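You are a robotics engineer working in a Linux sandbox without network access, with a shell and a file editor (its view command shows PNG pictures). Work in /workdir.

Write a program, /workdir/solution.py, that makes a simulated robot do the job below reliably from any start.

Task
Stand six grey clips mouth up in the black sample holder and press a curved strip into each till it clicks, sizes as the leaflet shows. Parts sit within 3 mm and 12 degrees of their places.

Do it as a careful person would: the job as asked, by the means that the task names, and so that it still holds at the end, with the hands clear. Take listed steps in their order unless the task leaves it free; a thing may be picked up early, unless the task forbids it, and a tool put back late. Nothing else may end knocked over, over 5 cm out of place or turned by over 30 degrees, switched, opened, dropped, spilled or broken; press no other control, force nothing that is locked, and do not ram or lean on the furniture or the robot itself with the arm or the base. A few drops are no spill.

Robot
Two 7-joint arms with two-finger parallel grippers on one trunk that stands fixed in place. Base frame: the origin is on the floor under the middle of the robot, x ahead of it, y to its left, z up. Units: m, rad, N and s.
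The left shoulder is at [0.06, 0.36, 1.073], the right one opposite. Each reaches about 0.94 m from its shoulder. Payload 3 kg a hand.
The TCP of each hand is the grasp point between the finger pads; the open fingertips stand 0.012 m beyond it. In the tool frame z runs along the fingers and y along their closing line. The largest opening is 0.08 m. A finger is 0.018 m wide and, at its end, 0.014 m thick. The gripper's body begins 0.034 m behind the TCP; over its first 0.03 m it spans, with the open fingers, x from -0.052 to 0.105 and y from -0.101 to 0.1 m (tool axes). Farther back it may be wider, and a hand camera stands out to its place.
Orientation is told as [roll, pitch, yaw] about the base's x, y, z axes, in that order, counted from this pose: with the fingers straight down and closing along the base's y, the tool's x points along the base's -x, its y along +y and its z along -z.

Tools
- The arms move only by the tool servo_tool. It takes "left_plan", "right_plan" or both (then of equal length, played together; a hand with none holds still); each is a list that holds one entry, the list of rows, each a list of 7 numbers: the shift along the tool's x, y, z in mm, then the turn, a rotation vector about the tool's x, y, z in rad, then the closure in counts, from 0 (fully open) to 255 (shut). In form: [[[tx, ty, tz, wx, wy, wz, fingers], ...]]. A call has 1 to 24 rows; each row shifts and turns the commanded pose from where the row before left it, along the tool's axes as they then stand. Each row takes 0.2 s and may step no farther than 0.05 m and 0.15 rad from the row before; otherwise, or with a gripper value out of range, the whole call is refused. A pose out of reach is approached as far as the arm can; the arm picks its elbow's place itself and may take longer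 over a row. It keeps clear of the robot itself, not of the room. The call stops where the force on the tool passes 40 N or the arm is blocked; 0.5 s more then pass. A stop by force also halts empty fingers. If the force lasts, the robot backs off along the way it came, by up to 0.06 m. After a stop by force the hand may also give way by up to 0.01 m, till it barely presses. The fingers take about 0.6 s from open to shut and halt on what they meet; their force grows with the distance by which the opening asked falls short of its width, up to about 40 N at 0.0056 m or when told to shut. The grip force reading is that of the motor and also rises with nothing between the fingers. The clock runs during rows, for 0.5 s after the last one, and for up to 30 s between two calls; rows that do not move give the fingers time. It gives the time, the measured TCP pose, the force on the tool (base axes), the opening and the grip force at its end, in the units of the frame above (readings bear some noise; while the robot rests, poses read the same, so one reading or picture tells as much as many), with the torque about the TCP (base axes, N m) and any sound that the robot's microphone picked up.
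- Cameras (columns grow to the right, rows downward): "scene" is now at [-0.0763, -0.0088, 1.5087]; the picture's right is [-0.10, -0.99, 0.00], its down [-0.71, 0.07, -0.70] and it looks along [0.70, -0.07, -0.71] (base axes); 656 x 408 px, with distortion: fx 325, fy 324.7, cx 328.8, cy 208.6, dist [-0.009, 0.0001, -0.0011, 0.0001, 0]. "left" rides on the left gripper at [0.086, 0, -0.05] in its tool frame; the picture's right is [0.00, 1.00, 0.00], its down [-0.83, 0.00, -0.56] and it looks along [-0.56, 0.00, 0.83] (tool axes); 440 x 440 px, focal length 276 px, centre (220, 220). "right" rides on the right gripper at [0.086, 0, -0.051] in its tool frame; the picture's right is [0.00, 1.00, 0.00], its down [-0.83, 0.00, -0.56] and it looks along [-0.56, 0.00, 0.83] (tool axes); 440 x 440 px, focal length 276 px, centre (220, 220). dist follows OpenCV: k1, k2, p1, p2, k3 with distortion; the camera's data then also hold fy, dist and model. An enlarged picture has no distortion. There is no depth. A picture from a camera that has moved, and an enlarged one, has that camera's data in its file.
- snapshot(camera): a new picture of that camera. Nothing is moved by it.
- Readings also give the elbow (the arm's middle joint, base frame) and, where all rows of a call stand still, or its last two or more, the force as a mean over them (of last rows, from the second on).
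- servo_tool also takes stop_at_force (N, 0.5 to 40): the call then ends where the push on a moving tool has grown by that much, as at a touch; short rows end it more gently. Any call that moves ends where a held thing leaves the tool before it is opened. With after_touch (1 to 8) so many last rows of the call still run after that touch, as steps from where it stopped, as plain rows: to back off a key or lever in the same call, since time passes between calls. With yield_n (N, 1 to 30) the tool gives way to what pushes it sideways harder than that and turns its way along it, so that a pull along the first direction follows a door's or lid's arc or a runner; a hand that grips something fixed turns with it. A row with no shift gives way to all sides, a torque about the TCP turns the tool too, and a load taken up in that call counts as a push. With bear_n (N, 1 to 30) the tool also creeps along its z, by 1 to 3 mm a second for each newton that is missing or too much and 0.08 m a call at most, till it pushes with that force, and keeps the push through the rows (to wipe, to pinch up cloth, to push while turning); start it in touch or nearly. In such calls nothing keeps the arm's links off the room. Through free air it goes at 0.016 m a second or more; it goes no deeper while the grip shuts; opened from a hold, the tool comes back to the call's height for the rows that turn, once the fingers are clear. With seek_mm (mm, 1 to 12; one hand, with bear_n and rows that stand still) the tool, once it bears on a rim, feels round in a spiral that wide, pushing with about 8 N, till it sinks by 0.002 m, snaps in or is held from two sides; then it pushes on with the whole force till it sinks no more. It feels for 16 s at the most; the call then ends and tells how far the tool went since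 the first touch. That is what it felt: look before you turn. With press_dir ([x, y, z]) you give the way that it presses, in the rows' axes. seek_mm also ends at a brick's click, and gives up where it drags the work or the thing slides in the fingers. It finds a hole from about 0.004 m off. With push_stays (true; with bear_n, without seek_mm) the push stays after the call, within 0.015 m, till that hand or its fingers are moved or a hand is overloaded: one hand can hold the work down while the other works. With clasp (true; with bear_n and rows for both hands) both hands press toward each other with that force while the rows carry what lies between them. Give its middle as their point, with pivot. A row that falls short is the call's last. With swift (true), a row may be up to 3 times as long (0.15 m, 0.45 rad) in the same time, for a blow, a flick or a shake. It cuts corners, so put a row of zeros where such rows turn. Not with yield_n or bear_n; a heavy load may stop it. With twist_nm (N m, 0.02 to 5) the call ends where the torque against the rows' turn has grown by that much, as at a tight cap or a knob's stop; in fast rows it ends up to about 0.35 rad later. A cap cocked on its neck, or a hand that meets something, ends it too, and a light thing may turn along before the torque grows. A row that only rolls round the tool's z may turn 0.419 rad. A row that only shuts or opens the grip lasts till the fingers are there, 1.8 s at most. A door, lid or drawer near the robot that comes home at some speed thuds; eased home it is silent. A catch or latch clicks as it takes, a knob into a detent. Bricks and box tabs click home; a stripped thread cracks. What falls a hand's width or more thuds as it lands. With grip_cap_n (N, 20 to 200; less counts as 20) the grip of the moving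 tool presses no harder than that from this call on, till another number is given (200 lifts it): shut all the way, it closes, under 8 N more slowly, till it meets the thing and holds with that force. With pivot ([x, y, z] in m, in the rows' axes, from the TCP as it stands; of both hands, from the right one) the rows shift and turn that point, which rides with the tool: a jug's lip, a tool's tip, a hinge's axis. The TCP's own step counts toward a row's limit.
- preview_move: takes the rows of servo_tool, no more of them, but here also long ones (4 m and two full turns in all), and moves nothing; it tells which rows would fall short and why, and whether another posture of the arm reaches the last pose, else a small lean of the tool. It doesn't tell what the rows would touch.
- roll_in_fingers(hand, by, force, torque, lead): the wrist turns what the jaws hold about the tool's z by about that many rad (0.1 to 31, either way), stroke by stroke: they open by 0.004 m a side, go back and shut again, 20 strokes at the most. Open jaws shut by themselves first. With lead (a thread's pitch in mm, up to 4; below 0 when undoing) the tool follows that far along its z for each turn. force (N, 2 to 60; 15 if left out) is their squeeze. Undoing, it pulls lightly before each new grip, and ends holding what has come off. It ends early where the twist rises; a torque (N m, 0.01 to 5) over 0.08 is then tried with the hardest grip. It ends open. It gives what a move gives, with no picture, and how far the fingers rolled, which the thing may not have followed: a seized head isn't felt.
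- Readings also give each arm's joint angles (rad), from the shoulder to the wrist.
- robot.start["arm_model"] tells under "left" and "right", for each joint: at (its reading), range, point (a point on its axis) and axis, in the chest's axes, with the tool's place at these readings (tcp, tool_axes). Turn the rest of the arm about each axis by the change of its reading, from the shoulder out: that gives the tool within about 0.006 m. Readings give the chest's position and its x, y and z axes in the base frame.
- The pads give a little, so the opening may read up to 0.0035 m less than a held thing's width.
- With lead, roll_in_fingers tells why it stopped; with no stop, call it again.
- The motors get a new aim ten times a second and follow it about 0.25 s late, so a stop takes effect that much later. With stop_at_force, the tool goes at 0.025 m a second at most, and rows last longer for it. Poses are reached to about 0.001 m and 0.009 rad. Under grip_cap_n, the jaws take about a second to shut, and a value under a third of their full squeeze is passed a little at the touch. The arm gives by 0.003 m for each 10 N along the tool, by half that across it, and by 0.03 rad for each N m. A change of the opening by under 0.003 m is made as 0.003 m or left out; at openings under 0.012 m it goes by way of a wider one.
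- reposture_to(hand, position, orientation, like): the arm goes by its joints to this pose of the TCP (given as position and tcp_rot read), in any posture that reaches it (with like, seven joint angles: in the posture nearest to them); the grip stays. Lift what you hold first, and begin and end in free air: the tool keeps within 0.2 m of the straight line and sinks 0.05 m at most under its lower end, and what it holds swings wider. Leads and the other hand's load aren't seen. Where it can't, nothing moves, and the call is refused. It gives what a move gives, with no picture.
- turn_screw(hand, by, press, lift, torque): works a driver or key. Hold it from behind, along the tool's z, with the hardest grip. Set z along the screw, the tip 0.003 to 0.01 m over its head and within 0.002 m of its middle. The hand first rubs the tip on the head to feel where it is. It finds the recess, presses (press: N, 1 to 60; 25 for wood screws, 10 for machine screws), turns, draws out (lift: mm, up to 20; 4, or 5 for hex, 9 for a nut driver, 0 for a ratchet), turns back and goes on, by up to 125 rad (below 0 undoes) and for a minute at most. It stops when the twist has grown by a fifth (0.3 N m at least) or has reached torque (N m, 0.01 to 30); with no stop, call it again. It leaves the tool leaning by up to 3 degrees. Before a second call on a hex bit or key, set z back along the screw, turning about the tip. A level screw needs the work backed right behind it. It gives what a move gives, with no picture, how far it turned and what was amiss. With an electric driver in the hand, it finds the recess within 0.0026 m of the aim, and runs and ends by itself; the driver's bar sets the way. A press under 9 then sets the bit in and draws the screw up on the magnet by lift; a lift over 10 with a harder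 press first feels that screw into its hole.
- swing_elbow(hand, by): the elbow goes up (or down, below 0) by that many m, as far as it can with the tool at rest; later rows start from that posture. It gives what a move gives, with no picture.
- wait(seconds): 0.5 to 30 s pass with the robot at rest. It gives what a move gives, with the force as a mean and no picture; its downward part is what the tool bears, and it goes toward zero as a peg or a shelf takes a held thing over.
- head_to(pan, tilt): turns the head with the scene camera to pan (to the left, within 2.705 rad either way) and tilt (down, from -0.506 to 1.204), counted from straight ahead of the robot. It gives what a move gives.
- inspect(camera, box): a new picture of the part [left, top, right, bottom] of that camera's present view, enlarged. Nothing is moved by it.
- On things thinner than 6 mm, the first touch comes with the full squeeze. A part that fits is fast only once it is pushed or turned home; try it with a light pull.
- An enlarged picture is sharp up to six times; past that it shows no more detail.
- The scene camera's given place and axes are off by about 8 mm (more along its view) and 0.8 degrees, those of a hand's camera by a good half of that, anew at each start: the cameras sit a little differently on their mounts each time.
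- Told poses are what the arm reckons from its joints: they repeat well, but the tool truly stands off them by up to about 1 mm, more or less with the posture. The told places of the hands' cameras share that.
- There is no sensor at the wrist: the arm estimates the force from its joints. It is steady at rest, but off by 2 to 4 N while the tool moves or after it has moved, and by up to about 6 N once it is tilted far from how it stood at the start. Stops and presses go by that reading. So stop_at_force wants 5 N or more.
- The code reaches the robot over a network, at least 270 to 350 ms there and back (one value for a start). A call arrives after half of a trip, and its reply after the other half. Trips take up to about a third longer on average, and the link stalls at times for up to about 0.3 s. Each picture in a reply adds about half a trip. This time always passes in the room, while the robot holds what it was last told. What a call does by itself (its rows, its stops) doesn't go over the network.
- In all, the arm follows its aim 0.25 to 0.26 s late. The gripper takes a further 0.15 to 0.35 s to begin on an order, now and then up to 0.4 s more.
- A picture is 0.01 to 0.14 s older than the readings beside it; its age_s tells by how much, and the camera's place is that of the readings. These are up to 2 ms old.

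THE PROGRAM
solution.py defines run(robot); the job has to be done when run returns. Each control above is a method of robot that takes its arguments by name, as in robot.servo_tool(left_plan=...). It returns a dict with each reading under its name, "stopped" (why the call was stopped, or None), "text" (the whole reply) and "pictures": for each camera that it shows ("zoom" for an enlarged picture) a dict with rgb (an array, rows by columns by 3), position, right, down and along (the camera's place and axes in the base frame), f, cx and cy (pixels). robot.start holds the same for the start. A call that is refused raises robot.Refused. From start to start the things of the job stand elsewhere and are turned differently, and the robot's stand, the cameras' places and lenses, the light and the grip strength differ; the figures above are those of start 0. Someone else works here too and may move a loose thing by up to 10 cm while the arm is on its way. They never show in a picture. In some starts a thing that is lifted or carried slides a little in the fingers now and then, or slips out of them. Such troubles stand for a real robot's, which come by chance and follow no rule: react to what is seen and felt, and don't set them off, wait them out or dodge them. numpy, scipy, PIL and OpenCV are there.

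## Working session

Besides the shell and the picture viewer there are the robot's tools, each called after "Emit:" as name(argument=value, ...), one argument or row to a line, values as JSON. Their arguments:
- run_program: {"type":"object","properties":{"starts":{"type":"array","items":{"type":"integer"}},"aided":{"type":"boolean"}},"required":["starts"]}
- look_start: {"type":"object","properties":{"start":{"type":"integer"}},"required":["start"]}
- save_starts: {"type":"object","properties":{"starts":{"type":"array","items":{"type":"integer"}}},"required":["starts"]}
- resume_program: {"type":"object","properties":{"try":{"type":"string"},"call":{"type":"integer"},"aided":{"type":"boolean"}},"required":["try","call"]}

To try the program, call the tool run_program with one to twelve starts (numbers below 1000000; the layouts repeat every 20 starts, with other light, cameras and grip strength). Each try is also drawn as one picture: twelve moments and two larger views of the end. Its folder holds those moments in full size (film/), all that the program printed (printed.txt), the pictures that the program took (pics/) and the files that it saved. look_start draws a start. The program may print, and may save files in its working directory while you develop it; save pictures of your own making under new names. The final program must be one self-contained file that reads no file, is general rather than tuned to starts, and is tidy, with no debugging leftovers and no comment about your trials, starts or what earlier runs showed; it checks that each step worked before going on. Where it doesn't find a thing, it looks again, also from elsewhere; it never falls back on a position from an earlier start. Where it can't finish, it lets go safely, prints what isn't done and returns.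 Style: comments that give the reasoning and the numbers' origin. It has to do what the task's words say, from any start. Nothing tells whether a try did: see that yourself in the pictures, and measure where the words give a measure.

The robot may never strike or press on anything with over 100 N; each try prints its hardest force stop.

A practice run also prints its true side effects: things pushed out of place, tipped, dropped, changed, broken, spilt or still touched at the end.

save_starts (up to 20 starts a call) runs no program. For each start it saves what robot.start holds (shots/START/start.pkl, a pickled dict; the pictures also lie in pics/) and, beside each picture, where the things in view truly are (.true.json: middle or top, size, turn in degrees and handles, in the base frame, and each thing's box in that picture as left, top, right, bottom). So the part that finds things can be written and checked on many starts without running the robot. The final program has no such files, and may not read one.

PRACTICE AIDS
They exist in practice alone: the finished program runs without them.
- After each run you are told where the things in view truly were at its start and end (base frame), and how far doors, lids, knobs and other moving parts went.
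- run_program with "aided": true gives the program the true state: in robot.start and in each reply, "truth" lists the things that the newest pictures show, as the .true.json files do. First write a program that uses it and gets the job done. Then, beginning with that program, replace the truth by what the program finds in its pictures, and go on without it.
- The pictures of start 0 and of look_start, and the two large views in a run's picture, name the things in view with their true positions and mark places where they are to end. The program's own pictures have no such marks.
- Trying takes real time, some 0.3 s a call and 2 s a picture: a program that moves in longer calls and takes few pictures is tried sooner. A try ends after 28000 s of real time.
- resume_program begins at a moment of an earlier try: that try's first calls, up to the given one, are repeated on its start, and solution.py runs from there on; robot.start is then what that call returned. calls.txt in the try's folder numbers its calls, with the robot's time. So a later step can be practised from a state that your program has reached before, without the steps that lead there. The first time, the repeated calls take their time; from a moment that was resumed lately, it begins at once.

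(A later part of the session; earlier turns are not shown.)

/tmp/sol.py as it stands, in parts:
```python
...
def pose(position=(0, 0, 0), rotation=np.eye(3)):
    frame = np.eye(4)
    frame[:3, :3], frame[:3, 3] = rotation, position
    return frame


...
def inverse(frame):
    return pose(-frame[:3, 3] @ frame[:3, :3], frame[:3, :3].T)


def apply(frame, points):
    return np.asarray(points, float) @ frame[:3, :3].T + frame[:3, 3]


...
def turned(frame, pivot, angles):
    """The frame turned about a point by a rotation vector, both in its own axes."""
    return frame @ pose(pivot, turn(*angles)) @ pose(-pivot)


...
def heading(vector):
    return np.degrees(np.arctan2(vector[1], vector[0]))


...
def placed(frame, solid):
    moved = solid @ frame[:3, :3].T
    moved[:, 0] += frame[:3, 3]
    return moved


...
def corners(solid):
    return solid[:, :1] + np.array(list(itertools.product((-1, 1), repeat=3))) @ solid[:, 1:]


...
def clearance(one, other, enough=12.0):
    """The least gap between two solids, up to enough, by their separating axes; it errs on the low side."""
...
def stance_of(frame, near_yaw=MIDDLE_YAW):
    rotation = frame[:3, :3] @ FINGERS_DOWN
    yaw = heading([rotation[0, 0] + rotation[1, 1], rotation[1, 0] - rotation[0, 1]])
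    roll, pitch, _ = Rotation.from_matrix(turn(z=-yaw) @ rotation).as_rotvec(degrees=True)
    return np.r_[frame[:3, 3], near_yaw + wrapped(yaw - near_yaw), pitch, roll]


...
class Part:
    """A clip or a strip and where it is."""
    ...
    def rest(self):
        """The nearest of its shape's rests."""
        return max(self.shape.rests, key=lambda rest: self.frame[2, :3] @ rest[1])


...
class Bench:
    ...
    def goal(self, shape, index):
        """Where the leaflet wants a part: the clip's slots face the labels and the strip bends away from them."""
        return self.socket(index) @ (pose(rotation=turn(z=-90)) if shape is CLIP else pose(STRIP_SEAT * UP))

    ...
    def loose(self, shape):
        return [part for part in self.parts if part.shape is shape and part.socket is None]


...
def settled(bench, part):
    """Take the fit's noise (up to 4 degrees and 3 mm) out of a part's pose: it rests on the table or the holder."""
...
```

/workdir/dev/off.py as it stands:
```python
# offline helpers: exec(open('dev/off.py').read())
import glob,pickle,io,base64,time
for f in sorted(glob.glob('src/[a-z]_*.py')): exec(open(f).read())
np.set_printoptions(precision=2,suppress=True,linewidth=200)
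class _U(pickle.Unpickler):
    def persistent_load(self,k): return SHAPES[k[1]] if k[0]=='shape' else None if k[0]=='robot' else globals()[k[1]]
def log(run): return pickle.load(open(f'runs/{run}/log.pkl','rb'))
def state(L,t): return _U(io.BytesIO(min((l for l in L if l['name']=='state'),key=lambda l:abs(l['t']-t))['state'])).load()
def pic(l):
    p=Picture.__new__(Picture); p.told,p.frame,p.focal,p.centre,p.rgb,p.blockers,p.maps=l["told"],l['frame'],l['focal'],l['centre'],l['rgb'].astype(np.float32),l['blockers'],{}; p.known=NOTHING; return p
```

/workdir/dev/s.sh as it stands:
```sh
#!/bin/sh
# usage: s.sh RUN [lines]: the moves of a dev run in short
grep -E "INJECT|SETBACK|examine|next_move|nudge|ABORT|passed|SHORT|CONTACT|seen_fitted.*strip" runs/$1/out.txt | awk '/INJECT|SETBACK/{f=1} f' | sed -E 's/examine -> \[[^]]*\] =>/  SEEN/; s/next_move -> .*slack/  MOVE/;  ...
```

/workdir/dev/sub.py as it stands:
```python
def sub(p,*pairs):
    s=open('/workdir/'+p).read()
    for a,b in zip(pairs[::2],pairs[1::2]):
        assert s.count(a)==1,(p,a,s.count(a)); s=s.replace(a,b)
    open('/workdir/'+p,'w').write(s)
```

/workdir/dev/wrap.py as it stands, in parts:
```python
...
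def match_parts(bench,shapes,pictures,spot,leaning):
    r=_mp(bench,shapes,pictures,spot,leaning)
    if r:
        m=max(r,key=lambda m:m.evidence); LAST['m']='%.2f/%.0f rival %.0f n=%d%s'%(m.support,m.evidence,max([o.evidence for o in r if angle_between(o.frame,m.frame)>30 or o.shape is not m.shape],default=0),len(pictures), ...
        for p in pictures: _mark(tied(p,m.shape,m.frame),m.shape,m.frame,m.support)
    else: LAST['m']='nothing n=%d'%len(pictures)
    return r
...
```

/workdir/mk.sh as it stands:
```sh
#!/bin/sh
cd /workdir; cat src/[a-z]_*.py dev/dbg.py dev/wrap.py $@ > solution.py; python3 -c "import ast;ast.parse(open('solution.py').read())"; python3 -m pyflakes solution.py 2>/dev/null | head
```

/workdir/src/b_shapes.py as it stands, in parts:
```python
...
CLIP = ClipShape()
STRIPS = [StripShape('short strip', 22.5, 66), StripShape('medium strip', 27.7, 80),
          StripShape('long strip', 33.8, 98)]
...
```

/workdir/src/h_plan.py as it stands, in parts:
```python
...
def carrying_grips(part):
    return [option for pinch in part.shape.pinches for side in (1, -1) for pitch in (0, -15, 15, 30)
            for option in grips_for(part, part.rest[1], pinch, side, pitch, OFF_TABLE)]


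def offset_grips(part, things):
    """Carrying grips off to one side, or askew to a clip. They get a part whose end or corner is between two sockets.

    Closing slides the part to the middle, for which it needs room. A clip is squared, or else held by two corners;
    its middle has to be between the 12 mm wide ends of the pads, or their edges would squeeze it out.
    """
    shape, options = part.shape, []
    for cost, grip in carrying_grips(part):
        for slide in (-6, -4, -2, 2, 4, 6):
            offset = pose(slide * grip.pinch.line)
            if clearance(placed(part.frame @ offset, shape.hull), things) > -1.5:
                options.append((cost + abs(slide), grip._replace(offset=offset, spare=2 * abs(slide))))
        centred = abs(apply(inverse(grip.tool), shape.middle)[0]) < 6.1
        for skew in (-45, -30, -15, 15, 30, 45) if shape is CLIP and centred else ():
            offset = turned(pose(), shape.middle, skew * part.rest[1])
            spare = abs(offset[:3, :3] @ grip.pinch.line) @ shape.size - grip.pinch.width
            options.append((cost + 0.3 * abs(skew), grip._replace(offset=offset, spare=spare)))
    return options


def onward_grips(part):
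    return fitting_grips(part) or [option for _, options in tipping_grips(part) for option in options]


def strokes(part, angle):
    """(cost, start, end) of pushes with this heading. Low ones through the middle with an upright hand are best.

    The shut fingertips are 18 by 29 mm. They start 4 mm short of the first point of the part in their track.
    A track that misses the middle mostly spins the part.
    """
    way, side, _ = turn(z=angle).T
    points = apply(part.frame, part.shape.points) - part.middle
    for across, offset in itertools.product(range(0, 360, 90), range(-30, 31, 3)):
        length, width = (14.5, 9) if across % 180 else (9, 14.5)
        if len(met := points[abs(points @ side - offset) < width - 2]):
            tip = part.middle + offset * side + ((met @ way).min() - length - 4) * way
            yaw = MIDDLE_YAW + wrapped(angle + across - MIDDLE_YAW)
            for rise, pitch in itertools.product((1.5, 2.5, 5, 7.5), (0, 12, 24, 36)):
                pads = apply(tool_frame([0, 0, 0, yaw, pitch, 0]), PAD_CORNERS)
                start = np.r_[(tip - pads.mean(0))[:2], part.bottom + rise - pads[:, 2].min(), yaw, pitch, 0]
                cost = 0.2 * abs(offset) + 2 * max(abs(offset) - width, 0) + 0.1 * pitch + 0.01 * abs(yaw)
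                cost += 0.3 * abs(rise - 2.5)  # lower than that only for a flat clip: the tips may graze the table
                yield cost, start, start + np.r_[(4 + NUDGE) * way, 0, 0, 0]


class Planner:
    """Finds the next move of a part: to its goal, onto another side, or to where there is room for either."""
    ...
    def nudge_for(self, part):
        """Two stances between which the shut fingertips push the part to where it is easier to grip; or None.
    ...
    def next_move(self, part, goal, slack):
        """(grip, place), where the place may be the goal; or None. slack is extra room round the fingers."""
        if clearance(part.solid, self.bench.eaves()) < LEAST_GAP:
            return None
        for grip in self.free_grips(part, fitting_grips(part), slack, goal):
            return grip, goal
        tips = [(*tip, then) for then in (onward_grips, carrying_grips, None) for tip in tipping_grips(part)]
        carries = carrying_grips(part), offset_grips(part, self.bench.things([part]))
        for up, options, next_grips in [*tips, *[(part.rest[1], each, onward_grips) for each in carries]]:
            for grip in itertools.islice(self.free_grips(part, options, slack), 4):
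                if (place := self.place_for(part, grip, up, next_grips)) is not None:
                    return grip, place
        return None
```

Emit:
resume_program(
  try="072_start133",
  call=409,
)

```text
start 133: the program ran to its end; ended at 2318 s after 1156 calls; force stops 1, the hardest at 40 N; side effects: none; picture: runs/074_start133/film.png
truly, at the start (base frame, m): upright grey clip middle [0.646, -0.166, 0.747], turned -142.0 degrees; upright grey clip middle [0.612, -0.306, 0.747], turned -36.0 degrees; upright grey clip middle [0.716, 0.033, 0.747], turned -176.0 degrees; upright grey clip middle [0.522, 0.071, 0.747], turned -55.0 degrees; upright grey clip middle [0.683, 0.024, 0.747], turned -163.0 degrees; upright grey clip middle [0.556, -0.068, 0.747], turned -89.0 degrees; short sample strip middle [0.712, -0.154, 0.762], turned -90.0 degrees; short sample strip middle [0.712, -0.046, 0.762], turned -90.0 degrees; medium sample strip middle [0.717, -0.19, 0.765], turned -90.0 degrees; medium sample strip middle [0.717, -0.082, 0.765], turned -90.0 degrees; long sample strip middle [0.725, -0.01, 0.768], turned -90.0 degrees; long sample strip middle [0.725, -0.118, 0.768], turned -90.0 degrees; white sample box lid flap middle [0.495, 0.159, 0.741], turned to 0.0 degrees (shut 90.0, open 0.0); white sample box left lid wing middle [0.61, 0.252, 0.741], turned to 0.0 degrees (shut 90.0, open 0.0); white sample box lid middle [0.495, 0.255, 0.741], turned to 0.0 degrees (shut 90.0, open 0.0); yellow packet middle [0.7, 0.252, 0.75], turned -85.0 degrees
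truly, at the end (base frame, m): upright grey clip middle [0.61, -0.118, 0.755], turned -90.0 degrees; upright grey clip middle [0.61, -0.154, 0.755], turned -90.0 degrees; upright grey clip middle [0.61, -0.082, 0.755], turned -90.0 degrees; upright grey clip middle [0.61, -0.19, 0.755], turned -90.0 degrees; upright grey clip middle [0.61, -0.046, 0.755], turned -90.0 degrees; upright grey clip middle [0.61, -0.01, 0.755], turned -90.0 degrees; short sample strip middle [0.712, -0.154, 0.762], turned -90.0 degrees; short sample strip middle [0.712, -0.046, 0.762], turned -90.0 degrees; medium sample strip middle [0.717, -0.19, 0.765], turned -90.0 degrees; medium sample strip middle [0.717, -0.082, 0.765], turned -90.0 degrees; long sample strip middle [0.725, -0.01, 0.768], turned -90.0 degrees; long sample strip middle [0.725, -0.118, 0.768], turned -90.0 degrees; leaflet middle [0.846, -0.149, 0.873], turned -90.0 degrees; white sample box right side middle [0.369, 0.462, 0.741], turned to 0.0 degrees (shut 90.0, open 0.0); white sample box right back ear middle [0.37, 0.356, 0.741], turned to 0.0 degrees (shut 90.0, open 0.0); white sample box middle [0.495, 0.462, 0.741], turned -180.0 degrees
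truly, parts that move: white sample box lid flap turns from 90 (shut) to 0 (open) degrees: 0 at the start, 0 to 0 on the way, 0 at the end; white sample box left lid wing turns from 90 (shut) to 0 (open) degrees: 0 at the start, 0 to 0 on the way, 0 at the end; white sample box lid turns from 90 (shut) to 0 (open) degrees: 0 at the start, 0 to 0 on the way, 0 at the end; white sample box right side turns from 90 (shut) to 0 (open) degrees: 0 at the start, 0 to 0 on the way, 0 at the end; white sample box right back ear turns from 90 (shut) to 0 (open) degrees: 0 at the start, 0 to 0 on the way, 0 at the end; white sample box back wall turns from 90 (shut) to 0 (open) degrees: -0 at the start, -0 to -0 on the way, -0 at the end; white sample box right front ear turns from 90 (shut) to 0 (open) degrees: -0 at the start, -0 to -0 on the way, -0 at the end; white sample box right lid wing turns from 90 (shut) to 0 (open) degrees: 0 at the start, 0 to 0 on the way, 0 at the end
Setback with the clip for place 1: noted a fitted clip
Setback with the clip for place 1: noted a fitted clip
Setback with the clip for place 3: injected
Setback with the clip for place 3: injected
Setback with the clip for place 3: no clip is found that the hand can take
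Setback with the clip for place 3: no clip is found that the hand can take
Setback with the clip for place 3: no clip is found that the hand can take
Setback with the clip for place 3: no clip is found that the hand can take
Setback with the clip for place 3: no clip is found that the hand can take
Setback with the clip for place 3: no clip is found that the hand can take
Setback with the clip for place 3: no clip is found that the hand can take
Setback with the clip for place 3: no clip is found that the hand can take
Setback with the clip for place 3: injected
Setback with the clip for place 3: injected
Setback with the clip for place 3: injected
Setback with the clip for place 3: the clip is no longer where it was
Setback with the clip for place 3: injected
Setback with the clip for place 3: injected
Setback with the clip for place 3: no clip is found that the hand can take
Setback with the clip for place 3: no clip is found that the hand can take
Setback with the clip for place 3: no clip is found that the hand can take
Setback with the clip for place 3: the right arm was stopped: stopped in row 1 (right hand): the held thing left the tool; the commanded pose is now the measured one
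Setback with the clip for place 3: injected
Setback with the clip for place 3: the clip has slipped
```

```bash
cd /workdir; grep -E "INJECT|SETBACK|next_move|nudge|ABORT|pick ->|opening|STOP|END" runs/074_start133/out.txt | sed -E 's/next_move -> /MOVE /; s/\([0-9.]*s\)//; s/([0-9]\.[0-9])[0-9]+/\1/g; s/ +/ /g; s/stopped in row//; s/the commanded pose.*//; s/ rival.*//; s/ j \[.*//; s/ dev \[.*//; s/nudge_for -> .*yaw=[-0-9]* /NUDGE /; s/array//g; s/SETBACK no clip.*/-/; s/ slack 0.0//' | cut -c1-150 | grep -v "STOP.*changed by\|nudge ->\| -$\|injected" | awk '$1<2000' | head -90
```

```text
 724.8 SETBACK noted a fitted clip q 0.8/218
 724.8 SETBACK noted a fitted clip q 0.8/218
 724.8 MOVE clip at [ 619.6 -137.9 748.3] up=[ 0. 1. -0.] yaw=-134: w=14.4+5.6 pick [ 624.6 -137.8 759.6 1.0 -0. -0. ] to [ 561.6 -134.0 751.6 -0.0 0.
 746.5 pick -> q=0.9 [ 620.4 -136.1 748.3] w=18.9
 796.6 pick -> q=0.8 [ 559.2 -134.4 740.3] w=13.4
 844.4 pick -> q=0.8 [ 548.9 -264.5 740.3] w=13.4
 851.0 INJECT wedge -12.8 -33.6 33.9
 870.5 MOVE clip at [ 598.3 -138. 748.3] up=[0. 1. 0.] yaw=-60: w=14.4+5.0 pick [ 592.3 -138.0 759.6 0.4 0. -0. ] to [ 550.6 -134.0 751.6 -0.0 0. -0. 
 888.0 STOP right [ 590.7 -136.7 760.5] [-0.2 2.3 2.7] the force on the tool passed its limit at 40 N (the readings are
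 889.5 pick -> q=0.9 [ 597.9 -137.6 748.3] w=13.4
 932.7 pick -> q=0.9 [ 555.1 -134.4 740.3] w=13.4
 936.9 INJECT wedge -12.3 -73.6 52.3
 955.3 MOVE clip at [ 596.3 -175.9 748.3] up=[0. 1. 0.] yaw=-37: NONE 
 955.3 NUDGE (([ 585.4, -199.0, 761.0, -60. , 24. , 0. ]), ([ 576.4, -183.4, 761.0, -60. , 24. , 0. ])) 
 991.0 MOVE clip at [ 596.2 -176.0 748.3] up=[0. 1. 0.] yaw=-37: NONE 
 991.0 NUDGE (([ 573.2, -162.7, 759.6, 60. , 0. , 0. ]), ([ 588.8, -171.7, 759.6, 60. , 0. , 0. ])) 
1024.3 MOVE clip at [ 598.1 -175.5 748.3] up=[0. 1. 0.] yaw=-33: NONE 
1024.3 NUDGE (([ 580.3, -194.3, 759.6, -30. , 0. , 0. ]), ([ 589.3, -178.7, 759.6, -30. , 0. , 0. ])) 
1057.7 MOVE clip at [ 599.4 -172.2 748.3] up=[0. 1. 0.] yaw=-30: NONE 
1057.7 NUDGE (([ 575.5, -168.8 , 760.6, 150. , 12. , 0. ]), ([ 591.1, -177.8 , 760.6, 150. , 12. , 0. ])) 
1095.4 MOVE clip at [ 599.0 -172.0 748.3] up=[-0. 1. 0.] yaw=-32: NONE 
1095.4 NUDGE (([ 580.3, -186.5, 760.6, -120. , 12. , 0. ]), ([ 589.3, -170.9, 760.6, -120. , 12. , 0. ])) 
1135.1 MOVE clip at [ 599.6 -173.7 748.3] up=[0. 1. 0.] yaw=-41: NONE 
1135.1 NUDGE (([ 581.2, -153.9, 759.6, 30. , 0. , 0. ]), ([ 590.2, -169.5, 759.6, 30. , 0. , 0. ])) 
1167.3 MOVE clip at [ 598.5 -174.7 748.3] up=[0. 1. 0.] yaw=-59: NONE 
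1167.3 NUDGE (([ 574.8, -184.9, 759.6, -60. , 0. , 0. ]), ([ 590.4, -175.9, 759.6, -60. , 0. , 0. ])) 
1204.2 MOVE clip at [ 599.8 -174.2 748.3] up=[0. 1. 0.] yaw=-60: NONE 
1204.2 NUDGE (([ 581.2, -194.4, 759.6, -30. , 0. , 0. ]), ([ 590.2, -178.8, 759.6, -30. , 0. , 0. ])) 
1265.7 pick -> q=0.9 [ 595.9 -168.7 748.3] w=17.6
1313.7 pick -> q=0.8 [ 545.3 -234.3 740.3] w=13.4
1319.4 INJECT wedge 11.9 -37.5 25.1
1338.9 MOVE clip at [ 620.8 -138.8 748.3] up=[-0. 1. -0.] yaw=120: w=14.4+5.0 pick [ 624.8 -138.7 759.6 180.4 -0. 0. ] to [ 552.6 -134.0 751.6 -0.0 0.
1363.1 pick -> q=0.9 [ 624.7 -138.8 748.3] w=13.4
1413.7 pick -> q=0.9 [ 558.6 -135.2 740.3] w=13.4
1418.9 INJECT wedge 12.6 -2.4 34.1
1436.7 MOVE clip at [ 620.7 -106.1 748.3] up=[0. 1. 0.] yaw=-56: w=14.4+5.0 pick [ 626.7 -105.7 759.6 3.8 0. -0. ] to [ 562.6 -109.0 751.6 -0.0 0. -0.
1457.3 pick -> q=0.9 [ 620.1 -105.8 748.3] w=18.9
1485.5 MOVE clip at [ 558.7 -111.5 740.3] up=[0. 1. 0.] yaw=-48: w=14.4+0.0 pick [ 560.0 -110.4 753.2 41.9 30. -0. ] to [ 558.3 -109.0 753.2 -0.0 30. 
1507.9 pick -> q=0.9 [ 558.6 -111.8 740.3] w=13.4
1530.5 pick -> q=0.9 [ 558.5 -109.2 740.3] w=13.4
1536.4 INJECT wedge -12.7 -36.6 67.1
1575.7 pick -> q=0.8 [ 595.6 -137.6 748.3] w=13.1
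1614.9 SETBACK the clip is no longer where it was q 0.0
1651.4 pick -> q=0.8 [ 477.6 -279.1 740.3] w=13.4
1657.5 INJECT wedge 11.5 -35.3 68.7
1675.5 MOVE clip at [ 621.0 -138.0 748.3] up=[-0. 1. 0.] yaw=-21: w=13.9+3.3 pick [ 627.0 -138.7 759.6 -6.2 0. -0. ] to [ 545.5 -253.0 751.6 89.9 -0. 
1697.9 pick -> q=0.8 [ 621.5 -136.3 748.3] w=13.4
1747.0 pick -> q=0.8 [ 547.4 -262.9 740.3] w=13.4
1752.6 INJECT wedge -10.1 0.7 66.5
1770.8 MOVE clip at [ 598.0 -100.2 748.3] up=[0. 1. 0.] yaw=-27: NONE 
1770.8 NUDGE (([574.0, -89.9, 759.6, 60. , 0. , 0. ]), ([589.6, -98.9, 759.6, 60. , 0. , 0. ])) 
1806.7 MOVE clip at [ 599. -101.3 748.3] up=[0. 1. 0.] yaw=-31: NONE 
1806.7 NUDGE (([ 584.3, -122.4, 760.6, 150. , 12. , 0. ]), ([ 593.3, -106.8, 760.6, 150. , 12. , 0. ])) 
1844.4 MOVE clip at [ 599.0 -101.0 748.3] up=[0. 1. 0.] yaw=-30: NONE 
1844.4 NUDGE (([580.2, -80.4, 759.6, 30. , 0. , 0. ]), ([589.2, -96.0, 759.6, 30. , 0. , 0. ])) 
1878.1 MOVE clip at [ 596.7 -103.7 748.3] up=[0. 1. 0.] yaw=-57: w=14.4+5.0 pick [ 590.7 -104.0 759.6 2.7 0. -0. ] to [ 550.6 -109.0 751.6 -0.0 0. -0.
1899.7 pick -> q=0.9 [ 596.7 -103.2 748.3] w=13.4
1902.7 STOP right [ 550. -109.5 780.1] [1.4 2.1 0.6] the held thing left the tool; 
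1902.7 SETBACK the right arm was stopped:  1 (right hand): the held thing left the tool; 
1967.0 pick -> q=0.9 [ 559.8 -109.1 740.3] w=13.4
1970.7 INJECT wedge -10.4 -72.2 60.1
```

```bash
cd /workdir/dev; cat > /tmp/e.py <<'E'
from sub import sub
import re
s=open('/workdir/src/h_plan.py').read()
a=s.index('def offset_grips'); b=s.index('def onward_grips')
s=s[:a]+'''def offset_grips(part, bench):
    """Carrying grips off to one side, or askew to a clip. They get a part whose end or corner is between two sockets.

    Closing slides the part to the middle, for which it needs room. Askew, the fingers close along the row of sockets
    and square the clip or hold it by two corners. These must be 2 mm inside the pads, or it would be squeezed out.
    """
    shape, things, options = part.shape, bench.things([part]), []
    for cost, grip in carrying_grips(part):
        for slide in (-6, -4, -2, 2, 4, 6):
            offset = pose(slide * grip.pinch.line)
            if clearance(placed(part.frame @ offset, shape.hull), things) > -1.5:
                options.append((cost + abs(slide), grip._replace(offset=offset, spare=2 * abs(slide))))
        skew = (bench.yaw - heading(part.frame[:3, :3] @ grip.pinch.line)) % 180 - 90
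        if shape is CLIP and abs(skew) < 50 and abs(apply(inverse(grip.tool), shape.middle)[0]) < 7.1:
            offset = turned(pose(), shape.middle, skew * part.rest[1])
            spare = abs(offset[:3, :3] @ grip.pinch.line) @ shape.size - grip.pinch.width
            options.append((cost + 0.3 * abs(skew), grip._replace(offset=offset, spare=spare)))
    return options


'''+s[b:]
s=s.replace('offset_grips(part, self.bench.things([part]))','offset_grips(part, self.bench)')
open('/workdir/src/h_plan.py','w').write(s)
E
PYTHONPATH=. python3 /tmp/e.py; cd ..; (timeout 550 python3 dev/mc3.py 70 1 > /tmp/m1.txt 2>&1 &  timeout 550 python3 dev/mc3.py 70 2 > /tmp/m2.txt 2>&1; wait); grep -v skew\  /tmp/m1.txt /tmp/m2.txt
```

```text
/tmp/m1.txt:{'move': 46, 'skew': 24} 2.6s each
/tmp/m2.txt:{'move': 47, 'skew': 23} 2.7s each
```

```bash
cd /workdir; cat src/[a-z]_*.py > old/final_075.py; rm -rf old/src_075; cp -r src old/src_075; cat > /tmp/d.py <<'E'
MAX_SETBACKS,MAX_TIME=45,4500
DROPS={(k,i):random.choice([random.uniform(0.05,1),random.uniform(0.05,1),random.uniform(0.6,1),'hover']) for k in ('clip','strip') for i in range(6)}
E
./mk.sh dev/x_drop.py /tmp/d.py
```

```text
(no output)
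```

Emit:
run_program(
  starts=[133,134,136,137],
)

```text
start 133: the program ran to its end; ended at 2589 s after 1461 calls; force stops 0; side effects: none; picture: runs/075_start133/film.png
truly, at the start (base frame, m): upright grey clip middle [0.646, -0.166, 0.747], turned -142.0 degrees; upright grey clip middle [0.612, -0.306, 0.747], turned -36.0 degrees; upright grey clip middle [0.716, 0.033, 0.747], turned -176.0 degrees; upright grey clip middle [0.522, 0.071, 0.747], turned -55.0 degrees; upright grey clip middle [0.683, 0.024, 0.747], turned -163.0 degrees; upright grey clip middle [0.556, -0.068, 0.747], turned -89.0 degrees; short sample strip middle [0.712, -0.154, 0.762], turned -90.0 degrees; short sample strip middle [0.712, -0.046, 0.762], turned -90.0 degrees; medium sample strip middle [0.717, -0.19, 0.765], turned -90.0 degrees; medium sample strip middle [0.717, -0.082, 0.765], turned -90.0 degrees; long sample strip middle [0.725, -0.01, 0.768], turned -90.0 degrees; long sample strip middle [0.725, -0.118, 0.768], turned -90.0 degrees; white sample box lid flap middle [0.495, 0.159, 0.741], turned to 0.0 degrees (shut 90.0, open 0.0); white sample box left lid wing middle [0.61, 0.252, 0.741], turned to 0.0 degrees (shut 90.0, open 0.0); white sample box lid middle [0.495, 0.255, 0.741], turned to 0.0 degrees (shut 90.0, open 0.0); yellow packet middle [0.7, 0.252, 0.75], turned -85.0 degrees
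truly, at the end (base frame, m): upright grey clip middle [0.61, -0.19, 0.755], turned -90.0 degrees; upright grey clip middle [0.611, -0.082, 0.755], turned -90.0 degrees; upright grey clip middle [0.61, -0.154, 0.755], turned -90.0 degrees; upright grey clip middle [0.61, -0.046, 0.755], turned -90.0 degrees; upright grey clip middle [0.61, -0.01, 0.755], turned -90.0 degrees; short sample strip middle [0.617, -0.01, 0.766], turned -90.0 degrees; short sample strip middle [0.616, -0.046, 0.766], turned -90.0 degrees; medium sample strip middle [0.734, -0.193, 0.75], turned 166.0 degrees; medium sample strip middle [0.625, -0.082, 0.768], turned -89.0 degrees; long sample strip middle [0.725, -0.01, 0.768], turned -90.0 degrees; long sample strip middle [0.725, -0.118, 0.768], turned -90.0 degrees; leaflet middle [0.846, -0.149, 0.873], turned -90.0 degrees; white sample box right side middle [0.369, 0.462, 0.741], turned to 0.0 degrees (shut 90.0, open 0.0); white sample box right back ear middle [0.37, 0.356, 0.741], turned to 0.0 degrees (shut 90.0, open 0.0); white sample box middle [0.495, 0.462, 0.741], turned -180.0 degrees; white sample box back wall middle [0.495, 0.356, 0.741], turned to -0.0 degrees (shut 90.0, open 0.0)
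truly, parts that move: white sample box lid flap turns from 90 (shut) to 0 (open) degrees: 0 at the start, 0 to 0 on the way, 0 at the end; white sample box left lid wing turns from 90 (shut) to 0 (open) degrees: 0 at the start, 0 to 0 on the way, 0 at the end; white sample box lid turns from 90 (shut) to 0 (open) degrees: 0 at the start, 0 to 0 on the way, 0 at the end; white sample box right side turns from 90 (shut) to 0 (open) degrees: 0 at the start, 0 to 0 on the way, 0 at the end; white sample box right back ear turns from 90 (shut) to 0 (open) degrees: 0 at the start, 0 to 0 on the way, 0 at the end; white sample box back wall turns from 90 (shut) to 0 (open) degrees: -0 at the start, -0 to -0 on the way, -0 at the end; white sample box right lid wing turns from 90 (shut) to 0 (open) degrees: 0 at the start, 0 to 0 on the way, 0 at the end
Setback with the clip for place 1: injected
Setback with the clip for place 2: injected
Setback with the clip for place 3: injected
Setback with the clip for place 3: the right arm was stopped: stopped in row 16 (right hand): the held thing left the tool; the commanded pose is now the measured one
Setback with the clip for place 4: injected
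Setback with the clip for place 4: no clip is found that the hand can take
Setback with the clip for place 4: the clip does not come up
Setback with the clip for place 5: injected
Setback with the clip for place 6: injected
Setback with the short strip for place 1: injected
Setback with the short strip for place 2: no short strip is found that the hand can take
Setback with the short strip for place 2: injected
Setback with the medium strip for place 3: injected
Setback with the medium strip for place 4: injected
Setback with the medium strip for place 4: no medium strip is found that the hand can take
Setback with the medium strip for place 4: no medium strip is found that the hand can take
Setback with the medium strip for place 4: no medium strip is found that the hand can take
Setback with the medium strip for place 4: no medium strip is found that the hand can take
Setback with the medium strip for place 4: no medium strip is found that the hand can take
Setback with the medium strip for place 4: no medium strip is found that the hand can take
Setback with the medium strip for place 4: no medium strip is found that the hand can take
Setback with the medium strip for place 4: no medium strip is found that the hand can take
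Setback with the medium strip for place 4: no medium strip is found that the hand can take
Setback with the medium strip for place 4: no medium strip is found that the hand can take
Setback with the medium strip for place 4: no medium strip is found that the hand can take
Setback with the medium strip for place 4: no medium strip is found that the hand can take
Setback with the medium strip for place 4: no medium strip is found that the hand can take
Setback with the medium strip for place 4: no medium strip is found that the hand can take
Setback with the medium strip for place 4: no medium strip is found that the hand can take
Stopped: no medium strip is found that the hand can take
Not done: the medium strip at place 4 from the left.
Not done: the long strip at place 5 from the left.
Not done: the long strip at place 6 from the left.

start 134: the program ran to its end; ended at 2175 s after 1364 calls; force stops 0; side effects: none; picture: runs/075_start134/film.png
truly, at the start (base frame, m): upright grey clip middle [0.6, -0.105, 0.742], turned 87.0 degrees; upright grey clip middle [0.576, 0.055, 0.747], turned -13.0 degrees; upright grey clip middle [0.552, -0.308, 0.747], turned 49.0 degrees; upright grey clip middle [0.533, -0.091, 0.747], turned 17.0 degrees; upright grey clip middle [0.71, 0.084, 0.747], turned -95.0 degrees; upright grey clip middle [0.601, -0.239, 0.747], turned 132.0 degrees; short sample strip middle [0.762, -0.154, 0.762], turned -90.0 degrees; short sample strip middle [0.762, -0.046, 0.762], turned -90.0 degrees; medium sample strip middle [0.767, -0.19, 0.765], turned -90.0 degrees; medium sample strip middle [0.767, -0.082, 0.765], turned -90.0 degrees; long sample strip middle [0.775, -0.01, 0.768], turned -90.0 degrees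; long sample strip middle [0.775, -0.118, 0.768], turned -90.0 degrees; white sample box lid flap middle [0.545, 0.16, 0.741], turned to 0.0 degrees (shut 90.0, open 0.0); white sample box left lid wing middle [0.66, 0.253, 0.741], turned to 0.0 degrees (shut 90.0, open 0.0); white sample box lid middle [0.545, 0.256, 0.741], turned to 0.0 degrees (shut 90.0, open 0.0); yellow packet middle [0.75, 0.252, 0.75], turned -85.0 degrees
truly, at the end (base frame, m): upright grey clip middle [0.661, -0.117, 0.755], turned -90.0 degrees; upright grey clip middle [0.66, -0.01, 0.755], turned -90.0 degrees; upright grey clip middle [0.661, -0.082, 0.755], turned -90.0 degrees; upright grey clip middle [0.661, -0.189, 0.755], turned -90.0 degrees; upright grey clip middle [0.661, -0.046, 0.755], turned -90.0 degrees; upright grey clip middle [0.661, -0.154, 0.755], turned -90.0 degrees; short sample strip middle [0.666, -0.01, 0.766], turned -90.0 degrees; short sample strip middle [0.669, -0.046, 0.765], turned -90.0 degrees; medium sample strip middle [0.675, -0.082, 0.768], turned -90.0 degrees; medium sample strip middle [0.675, -0.117, 0.768], turned -90.0 degrees; long sample strip middle [0.683, -0.154, 0.77], turned -90.0 degrees; long sample strip middle [0.683, -0.189, 0.77], turned -88.0 degrees; leaflet middle [0.894, -0.13, 0.873], turned -90.0 degrees; white sample box right side middle [0.419, 0.462, 0.741], turned to 0.0 degrees (shut 90.0, open 0.0); white sample box right back ear middle [0.419, 0.357, 0.741], turned to 0.0 degrees (shut 90.0, open 0.0); white sample box lid flap middle [0.545, 0.16, 0.741], turned to 0.0 degrees (shut 90.0, open 0.0)
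truly, parts that move: white sample box lid flap turns from 90 (shut) to 0 (open) degrees: 0 at the start, 0 to 0 on the way, 0 at the end; white sample box left lid wing turns from 90 (shut) to 0 (open) degrees: 0 at the start, 0 to 0 on the way, 0 at the end; white sample box lid turns from 90 (shut) to 0 (open) degrees: 0 at the start, 0 to 0 on the way, 0 at the end; white sample box right side turns from 90 (shut) to 0 (open) degrees: 0 at the start, 0 to 0 on the way, 0 at the end; white sample box right back ear turns from 90 (shut) to 0 (open) degrees: 0 at the start, 0 to 0 on the way, 0 at the end; white sample box right front ear turns from 90 (shut) to 0 (open) degrees: -0 at the start, -0 to -0 on the way, -0 at the end; white sample box right lid wing turns from 90 (shut) to 0 (open) degrees: 0 at the start, 0 to 0 on the way, 0 at the end
Setback with the clip for place 1: injected
Setback with the clip for place 2: injected
Setback with the clip for place 3: injected
Setback with the clip for place 4: injected
Setback with the clip for place 5: injected
Setback with the clip for place 6: injected
Setback with the short strip for place 1: injected
Setback with the short strip for place 2: injected
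Setback with the medium strip for place 3: injected
Setback with the medium strip for place 4: injected
Setback with the long strip for place 5: injected
Setback with the long strip for place 6: injected

start 136: the program ran to its end; ended at 2530 s after 1761 calls; force stops 0; side effects: none; picture: runs/075_start136/film.png
truly, at the start (base frame, m): upright grey clip middle [0.607, -0.124, 0.747], turned 106.0 degrees; upright grey clip middle [0.517, -0.087, 0.747], turned 165.0 degrees; upright grey clip middle [0.622, -0.01, 0.747], turned -110.0 degrees; upright grey clip middle [0.627, 0.064, 0.747], turned -161.0 degrees; upright grey clip middle [0.559, 0.005, 0.755], turned 169.0 degrees; upright grey clip middle [0.474, 0.059, 0.747], turned 92.0 degrees; short sample strip middle [0.662, -0.154, 0.762], turned -90.0 degrees; short sample strip middle [0.662, -0.046, 0.762], turned -90.0 degrees; medium sample strip middle [0.667, -0.19, 0.765], turned -90.0 degrees; medium sample strip middle [0.667, -0.082, 0.765], turned -90.0 degrees; long sample strip middle [0.675, -0.01, 0.768], turned -90.0 degrees; long sample strip middle [0.675, -0.118, 0.768], turned -90.0 degrees; white sample box lid flap middle [0.445, 0.159, 0.741], turned to 0.0 degrees (shut 90.0, open 0.0); white sample box left lid wing middle [0.56, 0.252, 0.741], turned to 0.0 degrees (shut 90.0, open 0.0); white sample box lid middle [0.445, 0.255, 0.741], turned to 0.0 degrees (shut 90.0, open 0.0); yellow packet middle [0.65, 0.252, 0.75], turned -85.0 degrees
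truly, at the end (base frame, m): upright grey clip middle [0.561, -0.082, 0.755], turned -90.0 degrees; upright grey clip middle [0.56, -0.046, 0.755], turned -90.0 degrees; upright grey clip middle [0.561, -0.154, 0.755], turned -90.0 degrees; upright grey clip middle [0.56, -0.118, 0.755], turned -90.0 degrees; upright grey clip middle [0.561, -0.01, 0.755], turned -90.0 degrees; upright grey clip middle [0.561, -0.19, 0.755], turned -90.0 degrees; short sample strip middle [0.569, -0.01, 0.765], turned -90.0 degrees; short sample strip middle [0.566, -0.046, 0.766], turned -91.0 degrees; medium sample strip middle [0.572, -0.118, 0.77], turned -91.0 degrees; medium sample strip middle [0.575, -0.082, 0.768], turned -91.0 degrees; long sample strip middle [0.583, -0.19, 0.77], turned -90.0 degrees; long sample strip middle [0.583, -0.154, 0.77], turned -89.0 degrees; leaflet middle [0.794, -0.13, 0.873], turned -90.0 degrees; white sample box middle [0.445, 0.462, 0.741], turned -180.0 degrees; white sample box back wall middle [0.445, 0.356, 0.741], turned to -0.0 degrees (shut 90.0, open 0.0); white sample box right side middle [0.319, 0.462, 0.741], turned to 0.0 degrees (shut 90.0, open 0.0)
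truly, parts that move: white sample box lid flap turns from 90 (shut) to 0 (open) degrees: 0 at the start, 0 to 0 on the way, 0 at the end; white sample box left lid wing turns from 90 (shut) to 0 (open) degrees: 0 at the start, 0 to 0 on the way, 0 at the end; white sample box lid turns from 90 (shut) to 0 (open) degrees: 0 at the start, 0 to 0 on the way, 0 at the end; white sample box back wall turns from 90 (shut) to 0 (open) degrees: -0 at the start, -0 to -0 on the way, -0 at the end; white sample box right side turns from 90 (shut) to 0 (open) degrees: 0 at the start, 0 to 0 on the way, 0 at the end; white sample box right back ear turns from 90 (shut) to 0 (open) degrees: 0 at the start, 0 to 0 on the way, 0 at the end; white sample box right lid wing turns from 90 (shut) to 0 (open) degrees: 0 at the start, 0 to 0 on the way, 0 at the end
Setback with the clip for place 1: injected
Setback with the clip for place 2: injected
Setback with the clip for place 3: injected
Setback with the clip for place 4: injected
Setback with the clip for place 5: injected
Setback with the clip for place 6: injected
Setback with the clip for place 6: the right arm was stopped: stopped in row 19 (right hand): the held thing left the tool; the commanded pose is now the measured one
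Setback with the short strip for place 1: injected
Setback with the short strip for place 2: injected
Setback with the short strip for place 2: the right arm was stopped: stopped in row 15 (right hand): the held thing left the tool; the commanded pose is now the measured one
Setback with the short strip for place 2: the short strip has slipped
Setback with the medium strip for place 3: injected
Setback with the medium strip for place 4: injected
Setback with the medium strip for place 4: no medium strip is found that the hand can take
Setback with the medium strip for place 4: no medium strip is found that the hand can take
Setback with the medium strip for place 4: no medium strip is found that the hand can take
Setback with the long strip for place 5: injected
Setback with the long strip for place 6: injected
Setback with the long strip for place 6: no long strip is found that the hand can take
Setback with the long strip for place 6: the right arm was stopped: stopped in row 10 (right hand): the held thing left the tool; the commanded pose is now the measured one

start 137: the program ran to its end; ended at 2141 s after 1530 calls; force stops 0; side effects: none; picture: runs/075_start137/film.png
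truly, at the start (base frame, m): upright grey clip middle [0.765, -0.247, 0.747], turned -64.0 degrees; upright grey clip middle [0.652, -0.03, 0.747], turned 157.0 degrees; upright grey clip middle [0.653, -0.316, 0.747], turned 74.0 degrees; upright grey clip middle [0.699, -0.018, 0.747], turned 56.0 degrees; upright grey clip middle [0.762, -0.282, 0.747], turned -6.0 degrees; upright grey clip middle [0.766, -0.104, 0.747], turned 152.0 degrees; short sample strip middle [0.812, -0.254, 0.762], turned -90.0 degrees; short sample strip middle [0.812, -0.146, 0.762], turned -90.0 degrees; medium sample strip middle [0.817, -0.29, 0.765], turned -90.0 degrees; medium sample strip middle [0.817, -0.182, 0.765], turned -90.0 degrees; long sample strip middle [0.825, -0.11, 0.768], turned -90.0 degrees; long sample strip middle [0.825, -0.218, 0.768], turned -90.0 degrees; white sample box right lid wing middle [0.479, 0.153, 0.741], turned to 0.0 degrees (shut 90.0, open 0.0); white sample box lid flap middle [0.595, 0.06, 0.741], turned to 0.0 degrees (shut 90.0, open 0.0); ink pad middle [0.51, -0.698, 0.828], turned -180.0 degrees; white sample box lid middle [0.595, 0.156, 0.741], turned to 0.0 degrees (shut 90.0, open 0.0)
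truly, at the end (base frame, m): upright grey clip middle [0.711, -0.145, 0.755], turned -90.0 degrees; upright grey clip middle [0.711, -0.254, 0.755], turned -90.0 degrees; upright grey clip middle [0.711, -0.217, 0.755], turned -90.0 degrees; upright grey clip middle [0.71, -0.11, 0.755], turned -90.0 degrees; upright grey clip middle [0.711, -0.182, 0.755], turned -90.0 degrees; upright grey clip middle [0.711, -0.29, 0.755], turned -90.0 degrees; short sample strip middle [0.717, -0.11, 0.766], turned -90.0 degrees; short sample strip middle [0.719, -0.145, 0.766], turned -90.0 degrees; medium sample strip middle [0.725, -0.182, 0.768], turned -90.0 degrees; medium sample strip middle [0.722, -0.217, 0.77], turned -90.0 degrees; long sample strip middle [0.733, -0.254, 0.77], turned -90.0 degrees; long sample strip middle [0.733, -0.29, 0.77], turned -90.0 degrees; leaflet middle [0.944, -0.23, 0.873], turned -90.0 degrees; white sample box right front ear middle [0.469, 0.469, 0.741], turned to -0.0 degrees (shut 90.0, open 0.0); white sample box right side middle [0.469, 0.362, 0.741], turned to 0.0 degrees (shut 90.0, open 0.0); white sample box right back ear middle [0.469, 0.257, 0.741], turned to 0.0 degrees (shut 90.0, open 0.0)
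truly, parts that move: white sample box right lid wing turns from 90 (shut) to 0 (open) degrees: 0 at the start, 0 to 0 on the way, 0 at the end; white sample box lid flap turns from 90 (shut) to 0 (open) degrees: 0 at the start, 0 to 0 on the way, 0 at the end; white sample box lid turns from 90 (shut) to 0 (open) degrees: 0 at the start, 0 to 0 on the way, 0 at the end; white sample box right front ear turns from 90 (shut) to 0 (open) degrees: -0 at the start, -0 to -0 on the way, -0 at the end; white sample box right side turns from 90 (shut) to 0 (open) degrees: 0 at the start, 0 to 0 on the way, 0 at the end; white sample box right back ear turns from 90 (shut) to 0 (open) degrees: 0 at the start, 0 to 0 on the way, 0 at the end; white sample box front wall turns from 90 (shut) to 0 (open) degrees: -0 at the start, -0 to -0 on the way, -0 at the end; white sample box left lid wing turns from 90 (shut) to 0 (open) degrees: 0 at the start, 0 to 0 on the way, 0 at the end
Setback with the clip for place 1: injected
Setback with the clip for place 2: injected
Setback with the clip for place 3: injected
Setback with the clip for place 4: injected
Setback with the clip for place 5: injected
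Setback with the clip for place 6: the clip is no longer where it was
Setback with the clip for place 6: injected
Setback with the short strip for place 1: injected
Setback with the short strip for place 2: injected
Setback with the medium strip for place 3: injected
Setback with the medium strip for place 4: injected
Setback with the long strip for place 5: injected
Setback with the long strip for place 6: no long strip is found that the hand can take
Setback with the long strip for place 6: the long strip has slipped
Setback with the long strip for place 6: injected
```

```bash
cd /workdir; sh dev/s.sh 075_start133 400 | awk '/medium strip 2/{f=1} f' | head -24; grep -n "unreachable" runs/075_start133/out.txt | tail -12; cat > /tmp/a.py <<'E'
exec(open('dev/off.py').read())
L=log('075_start133')
J=state(L,2589); B=J.bench
print(B.holder[:3,3],B.limits,B.strip_rack[:3,3])
E=[l for l in L if l['name']=='examine'][-2:]
ims=[]
for l in E:
    im=l['rgb'].copy()
    ims.append(cv2.resize(im,(600,600)))
cv2.imwrite('pics/m.png',np.hstack(ims)[...,::-1])
E
python3 /tmp/a.py
```

```text
1600.5 FITTED True medium strip 2 
1600.5 MOVE 0.0: w=7.4+0.0 pick [ 706.8 -191.0 772.1 -0.1 3. -0. ] to GOAL 
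1615.7 INJECT drop at [ 92.1 -88.1 24.5 ]
1618.7 SETBACK injected q 1.0
1655.8 SEEN medium strip at [ 734.2 -193.3 747.3] up=[ 0.9 -0.0 -0.2] yaw=73 q=0.8/222
1655.8 MOVE 1.5: NONE 
1655.8 MOVE 0: NONE 
1655.8 nudge_for -> medium strip at [ 734.2 -193.3 747.3] up=[ 0.9 -0.0 -0.2] yaw=73 None 
1655.8 SETBACK no medium strip is found that the hand can take q 0.8/210
1723.4 SEEN medium strip at [ 734.1 -193.2 747.3] up=[ 0.9 -0.0 -0.2] yaw=73 q=0.8/217
1723.4 MOVE 3.0: NONE 
1723.4 MOVE 0: NONE 
1723.4 nudge_for -> medium strip at [ 734.1 -193.2 747.3] up=[ 0.9 -0.0 -0.2] yaw=73 None 
1723.4 SETBACK no medium strip is found that the hand can take q 0.8/217
1788.8 SEEN medium strip at [ 733.8 -193.3 747.4 ] up=[ 0.9 -0.0 -0.2] yaw=73 q=0.8/225
1788.8 MOVE 4.5: NONE 
1788.8 MOVE 0: NONE 
1788.8 nudge_for -> medium strip at [ 733.8 -193.3 747.4 ] up=[ 0.9 -0.0 -0.2] yaw=73 None 
1788.8 SETBACK no medium strip is found that the hand can take q 0.8/225
1855.2 SEEN medium strip at [ 733.5 -192.9 747.4] up=[ 0.9 -0.0 -0.2] yaw=71 q=0.8/229
1855.2 MOVE 4.5: NONE 
1855.2 MOVE 0: NONE 
1855.2 nudge_for -> medium strip at [ 733.5 -192.9 747.4] up=[ 0.9 -0.0 -0.2] yaw=71 None 
1855.2 SETBACK no medium strip is found that the hand can take q 0.8/227
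335:1331.0 unreachable [484.  33. 868. 210.  44.  -0.]
[ 608.68 -100.93  746.32] [[-157.49 -370.94]
 [ 139.73  190.32]] [ 703.44 -101.07  744.32]
```

View /workdir/pics/m.png

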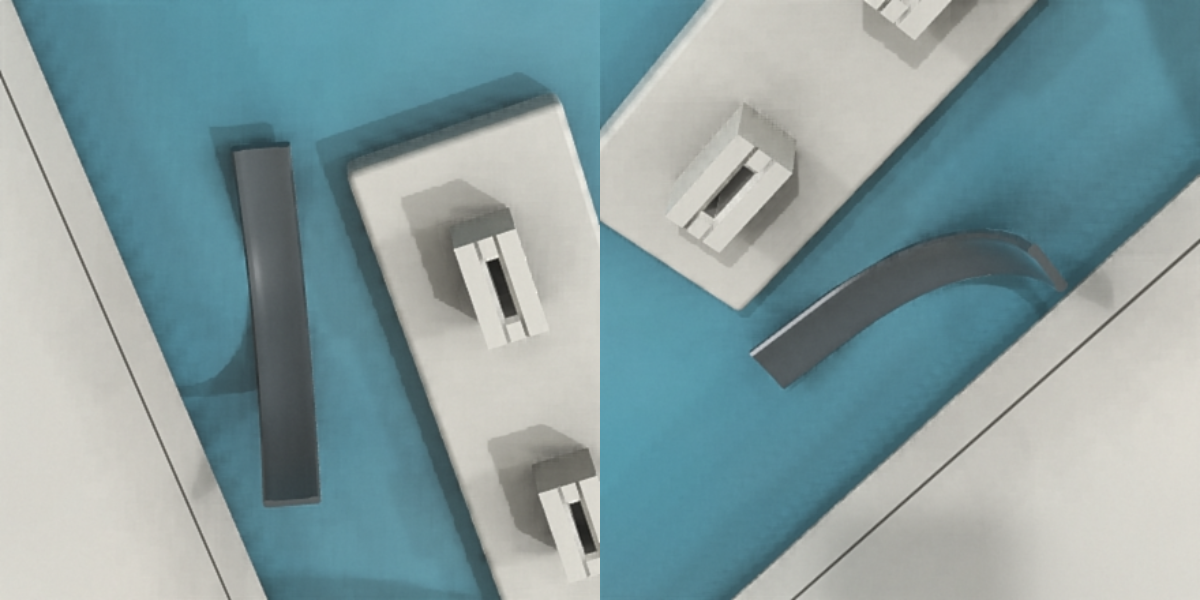

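```bash
cd /workdir; cat > /tmp/a.py <<'E'
import sys
exec(open('dev/off.py').read())
src=open('src/h_plan.py').read()
L=log('075_start133')
def trial(name,empty,pitches):
    exec(src.replace('(0, 12, 24, 36)',pitches),globals())
    J=state(L,1660); B=J.bench; J.arm.reaches=lambda s:True; P=Planner(J.arm,B)
    if empty:
        for i,p in zip((4,5),B.loose(STRIPS[2])): p.frame,p.socket=B.goal(p.shape,i),i
    E=[l for l in L if l['name']=='examine' and l['t']<1656][-2:]
    M=match_parts(B,STRIPS[1:2],[pic(l) for l in E],np.array([734,-193,B.height]),False)
    m=max(M,key=lambda m:m.evidence); part=settled(B,Part(m.shape,m.frame)); B.parts.append(part)
    t=time.time(); r=P.next_move(part,B.goal(part.shape,3),0)
    print(name,r and (r[0].pinch.width,stance_of(part.frame@r[0].tool),stance_of(r[1]@r[0].tool)),P.nudge_for(part),round(time.time()-t))
trial('empty',True,'(0, 12, 24, 36)')
trial('neg',False,'(0, 12, -12, 24, -24, 36)')
trial('both',True,'(0, 12, -12, 24, -24, 36)')
E
python3 /tmp/a.py
```

```text
empty None None 11
neg None None 9
both None None 11
```

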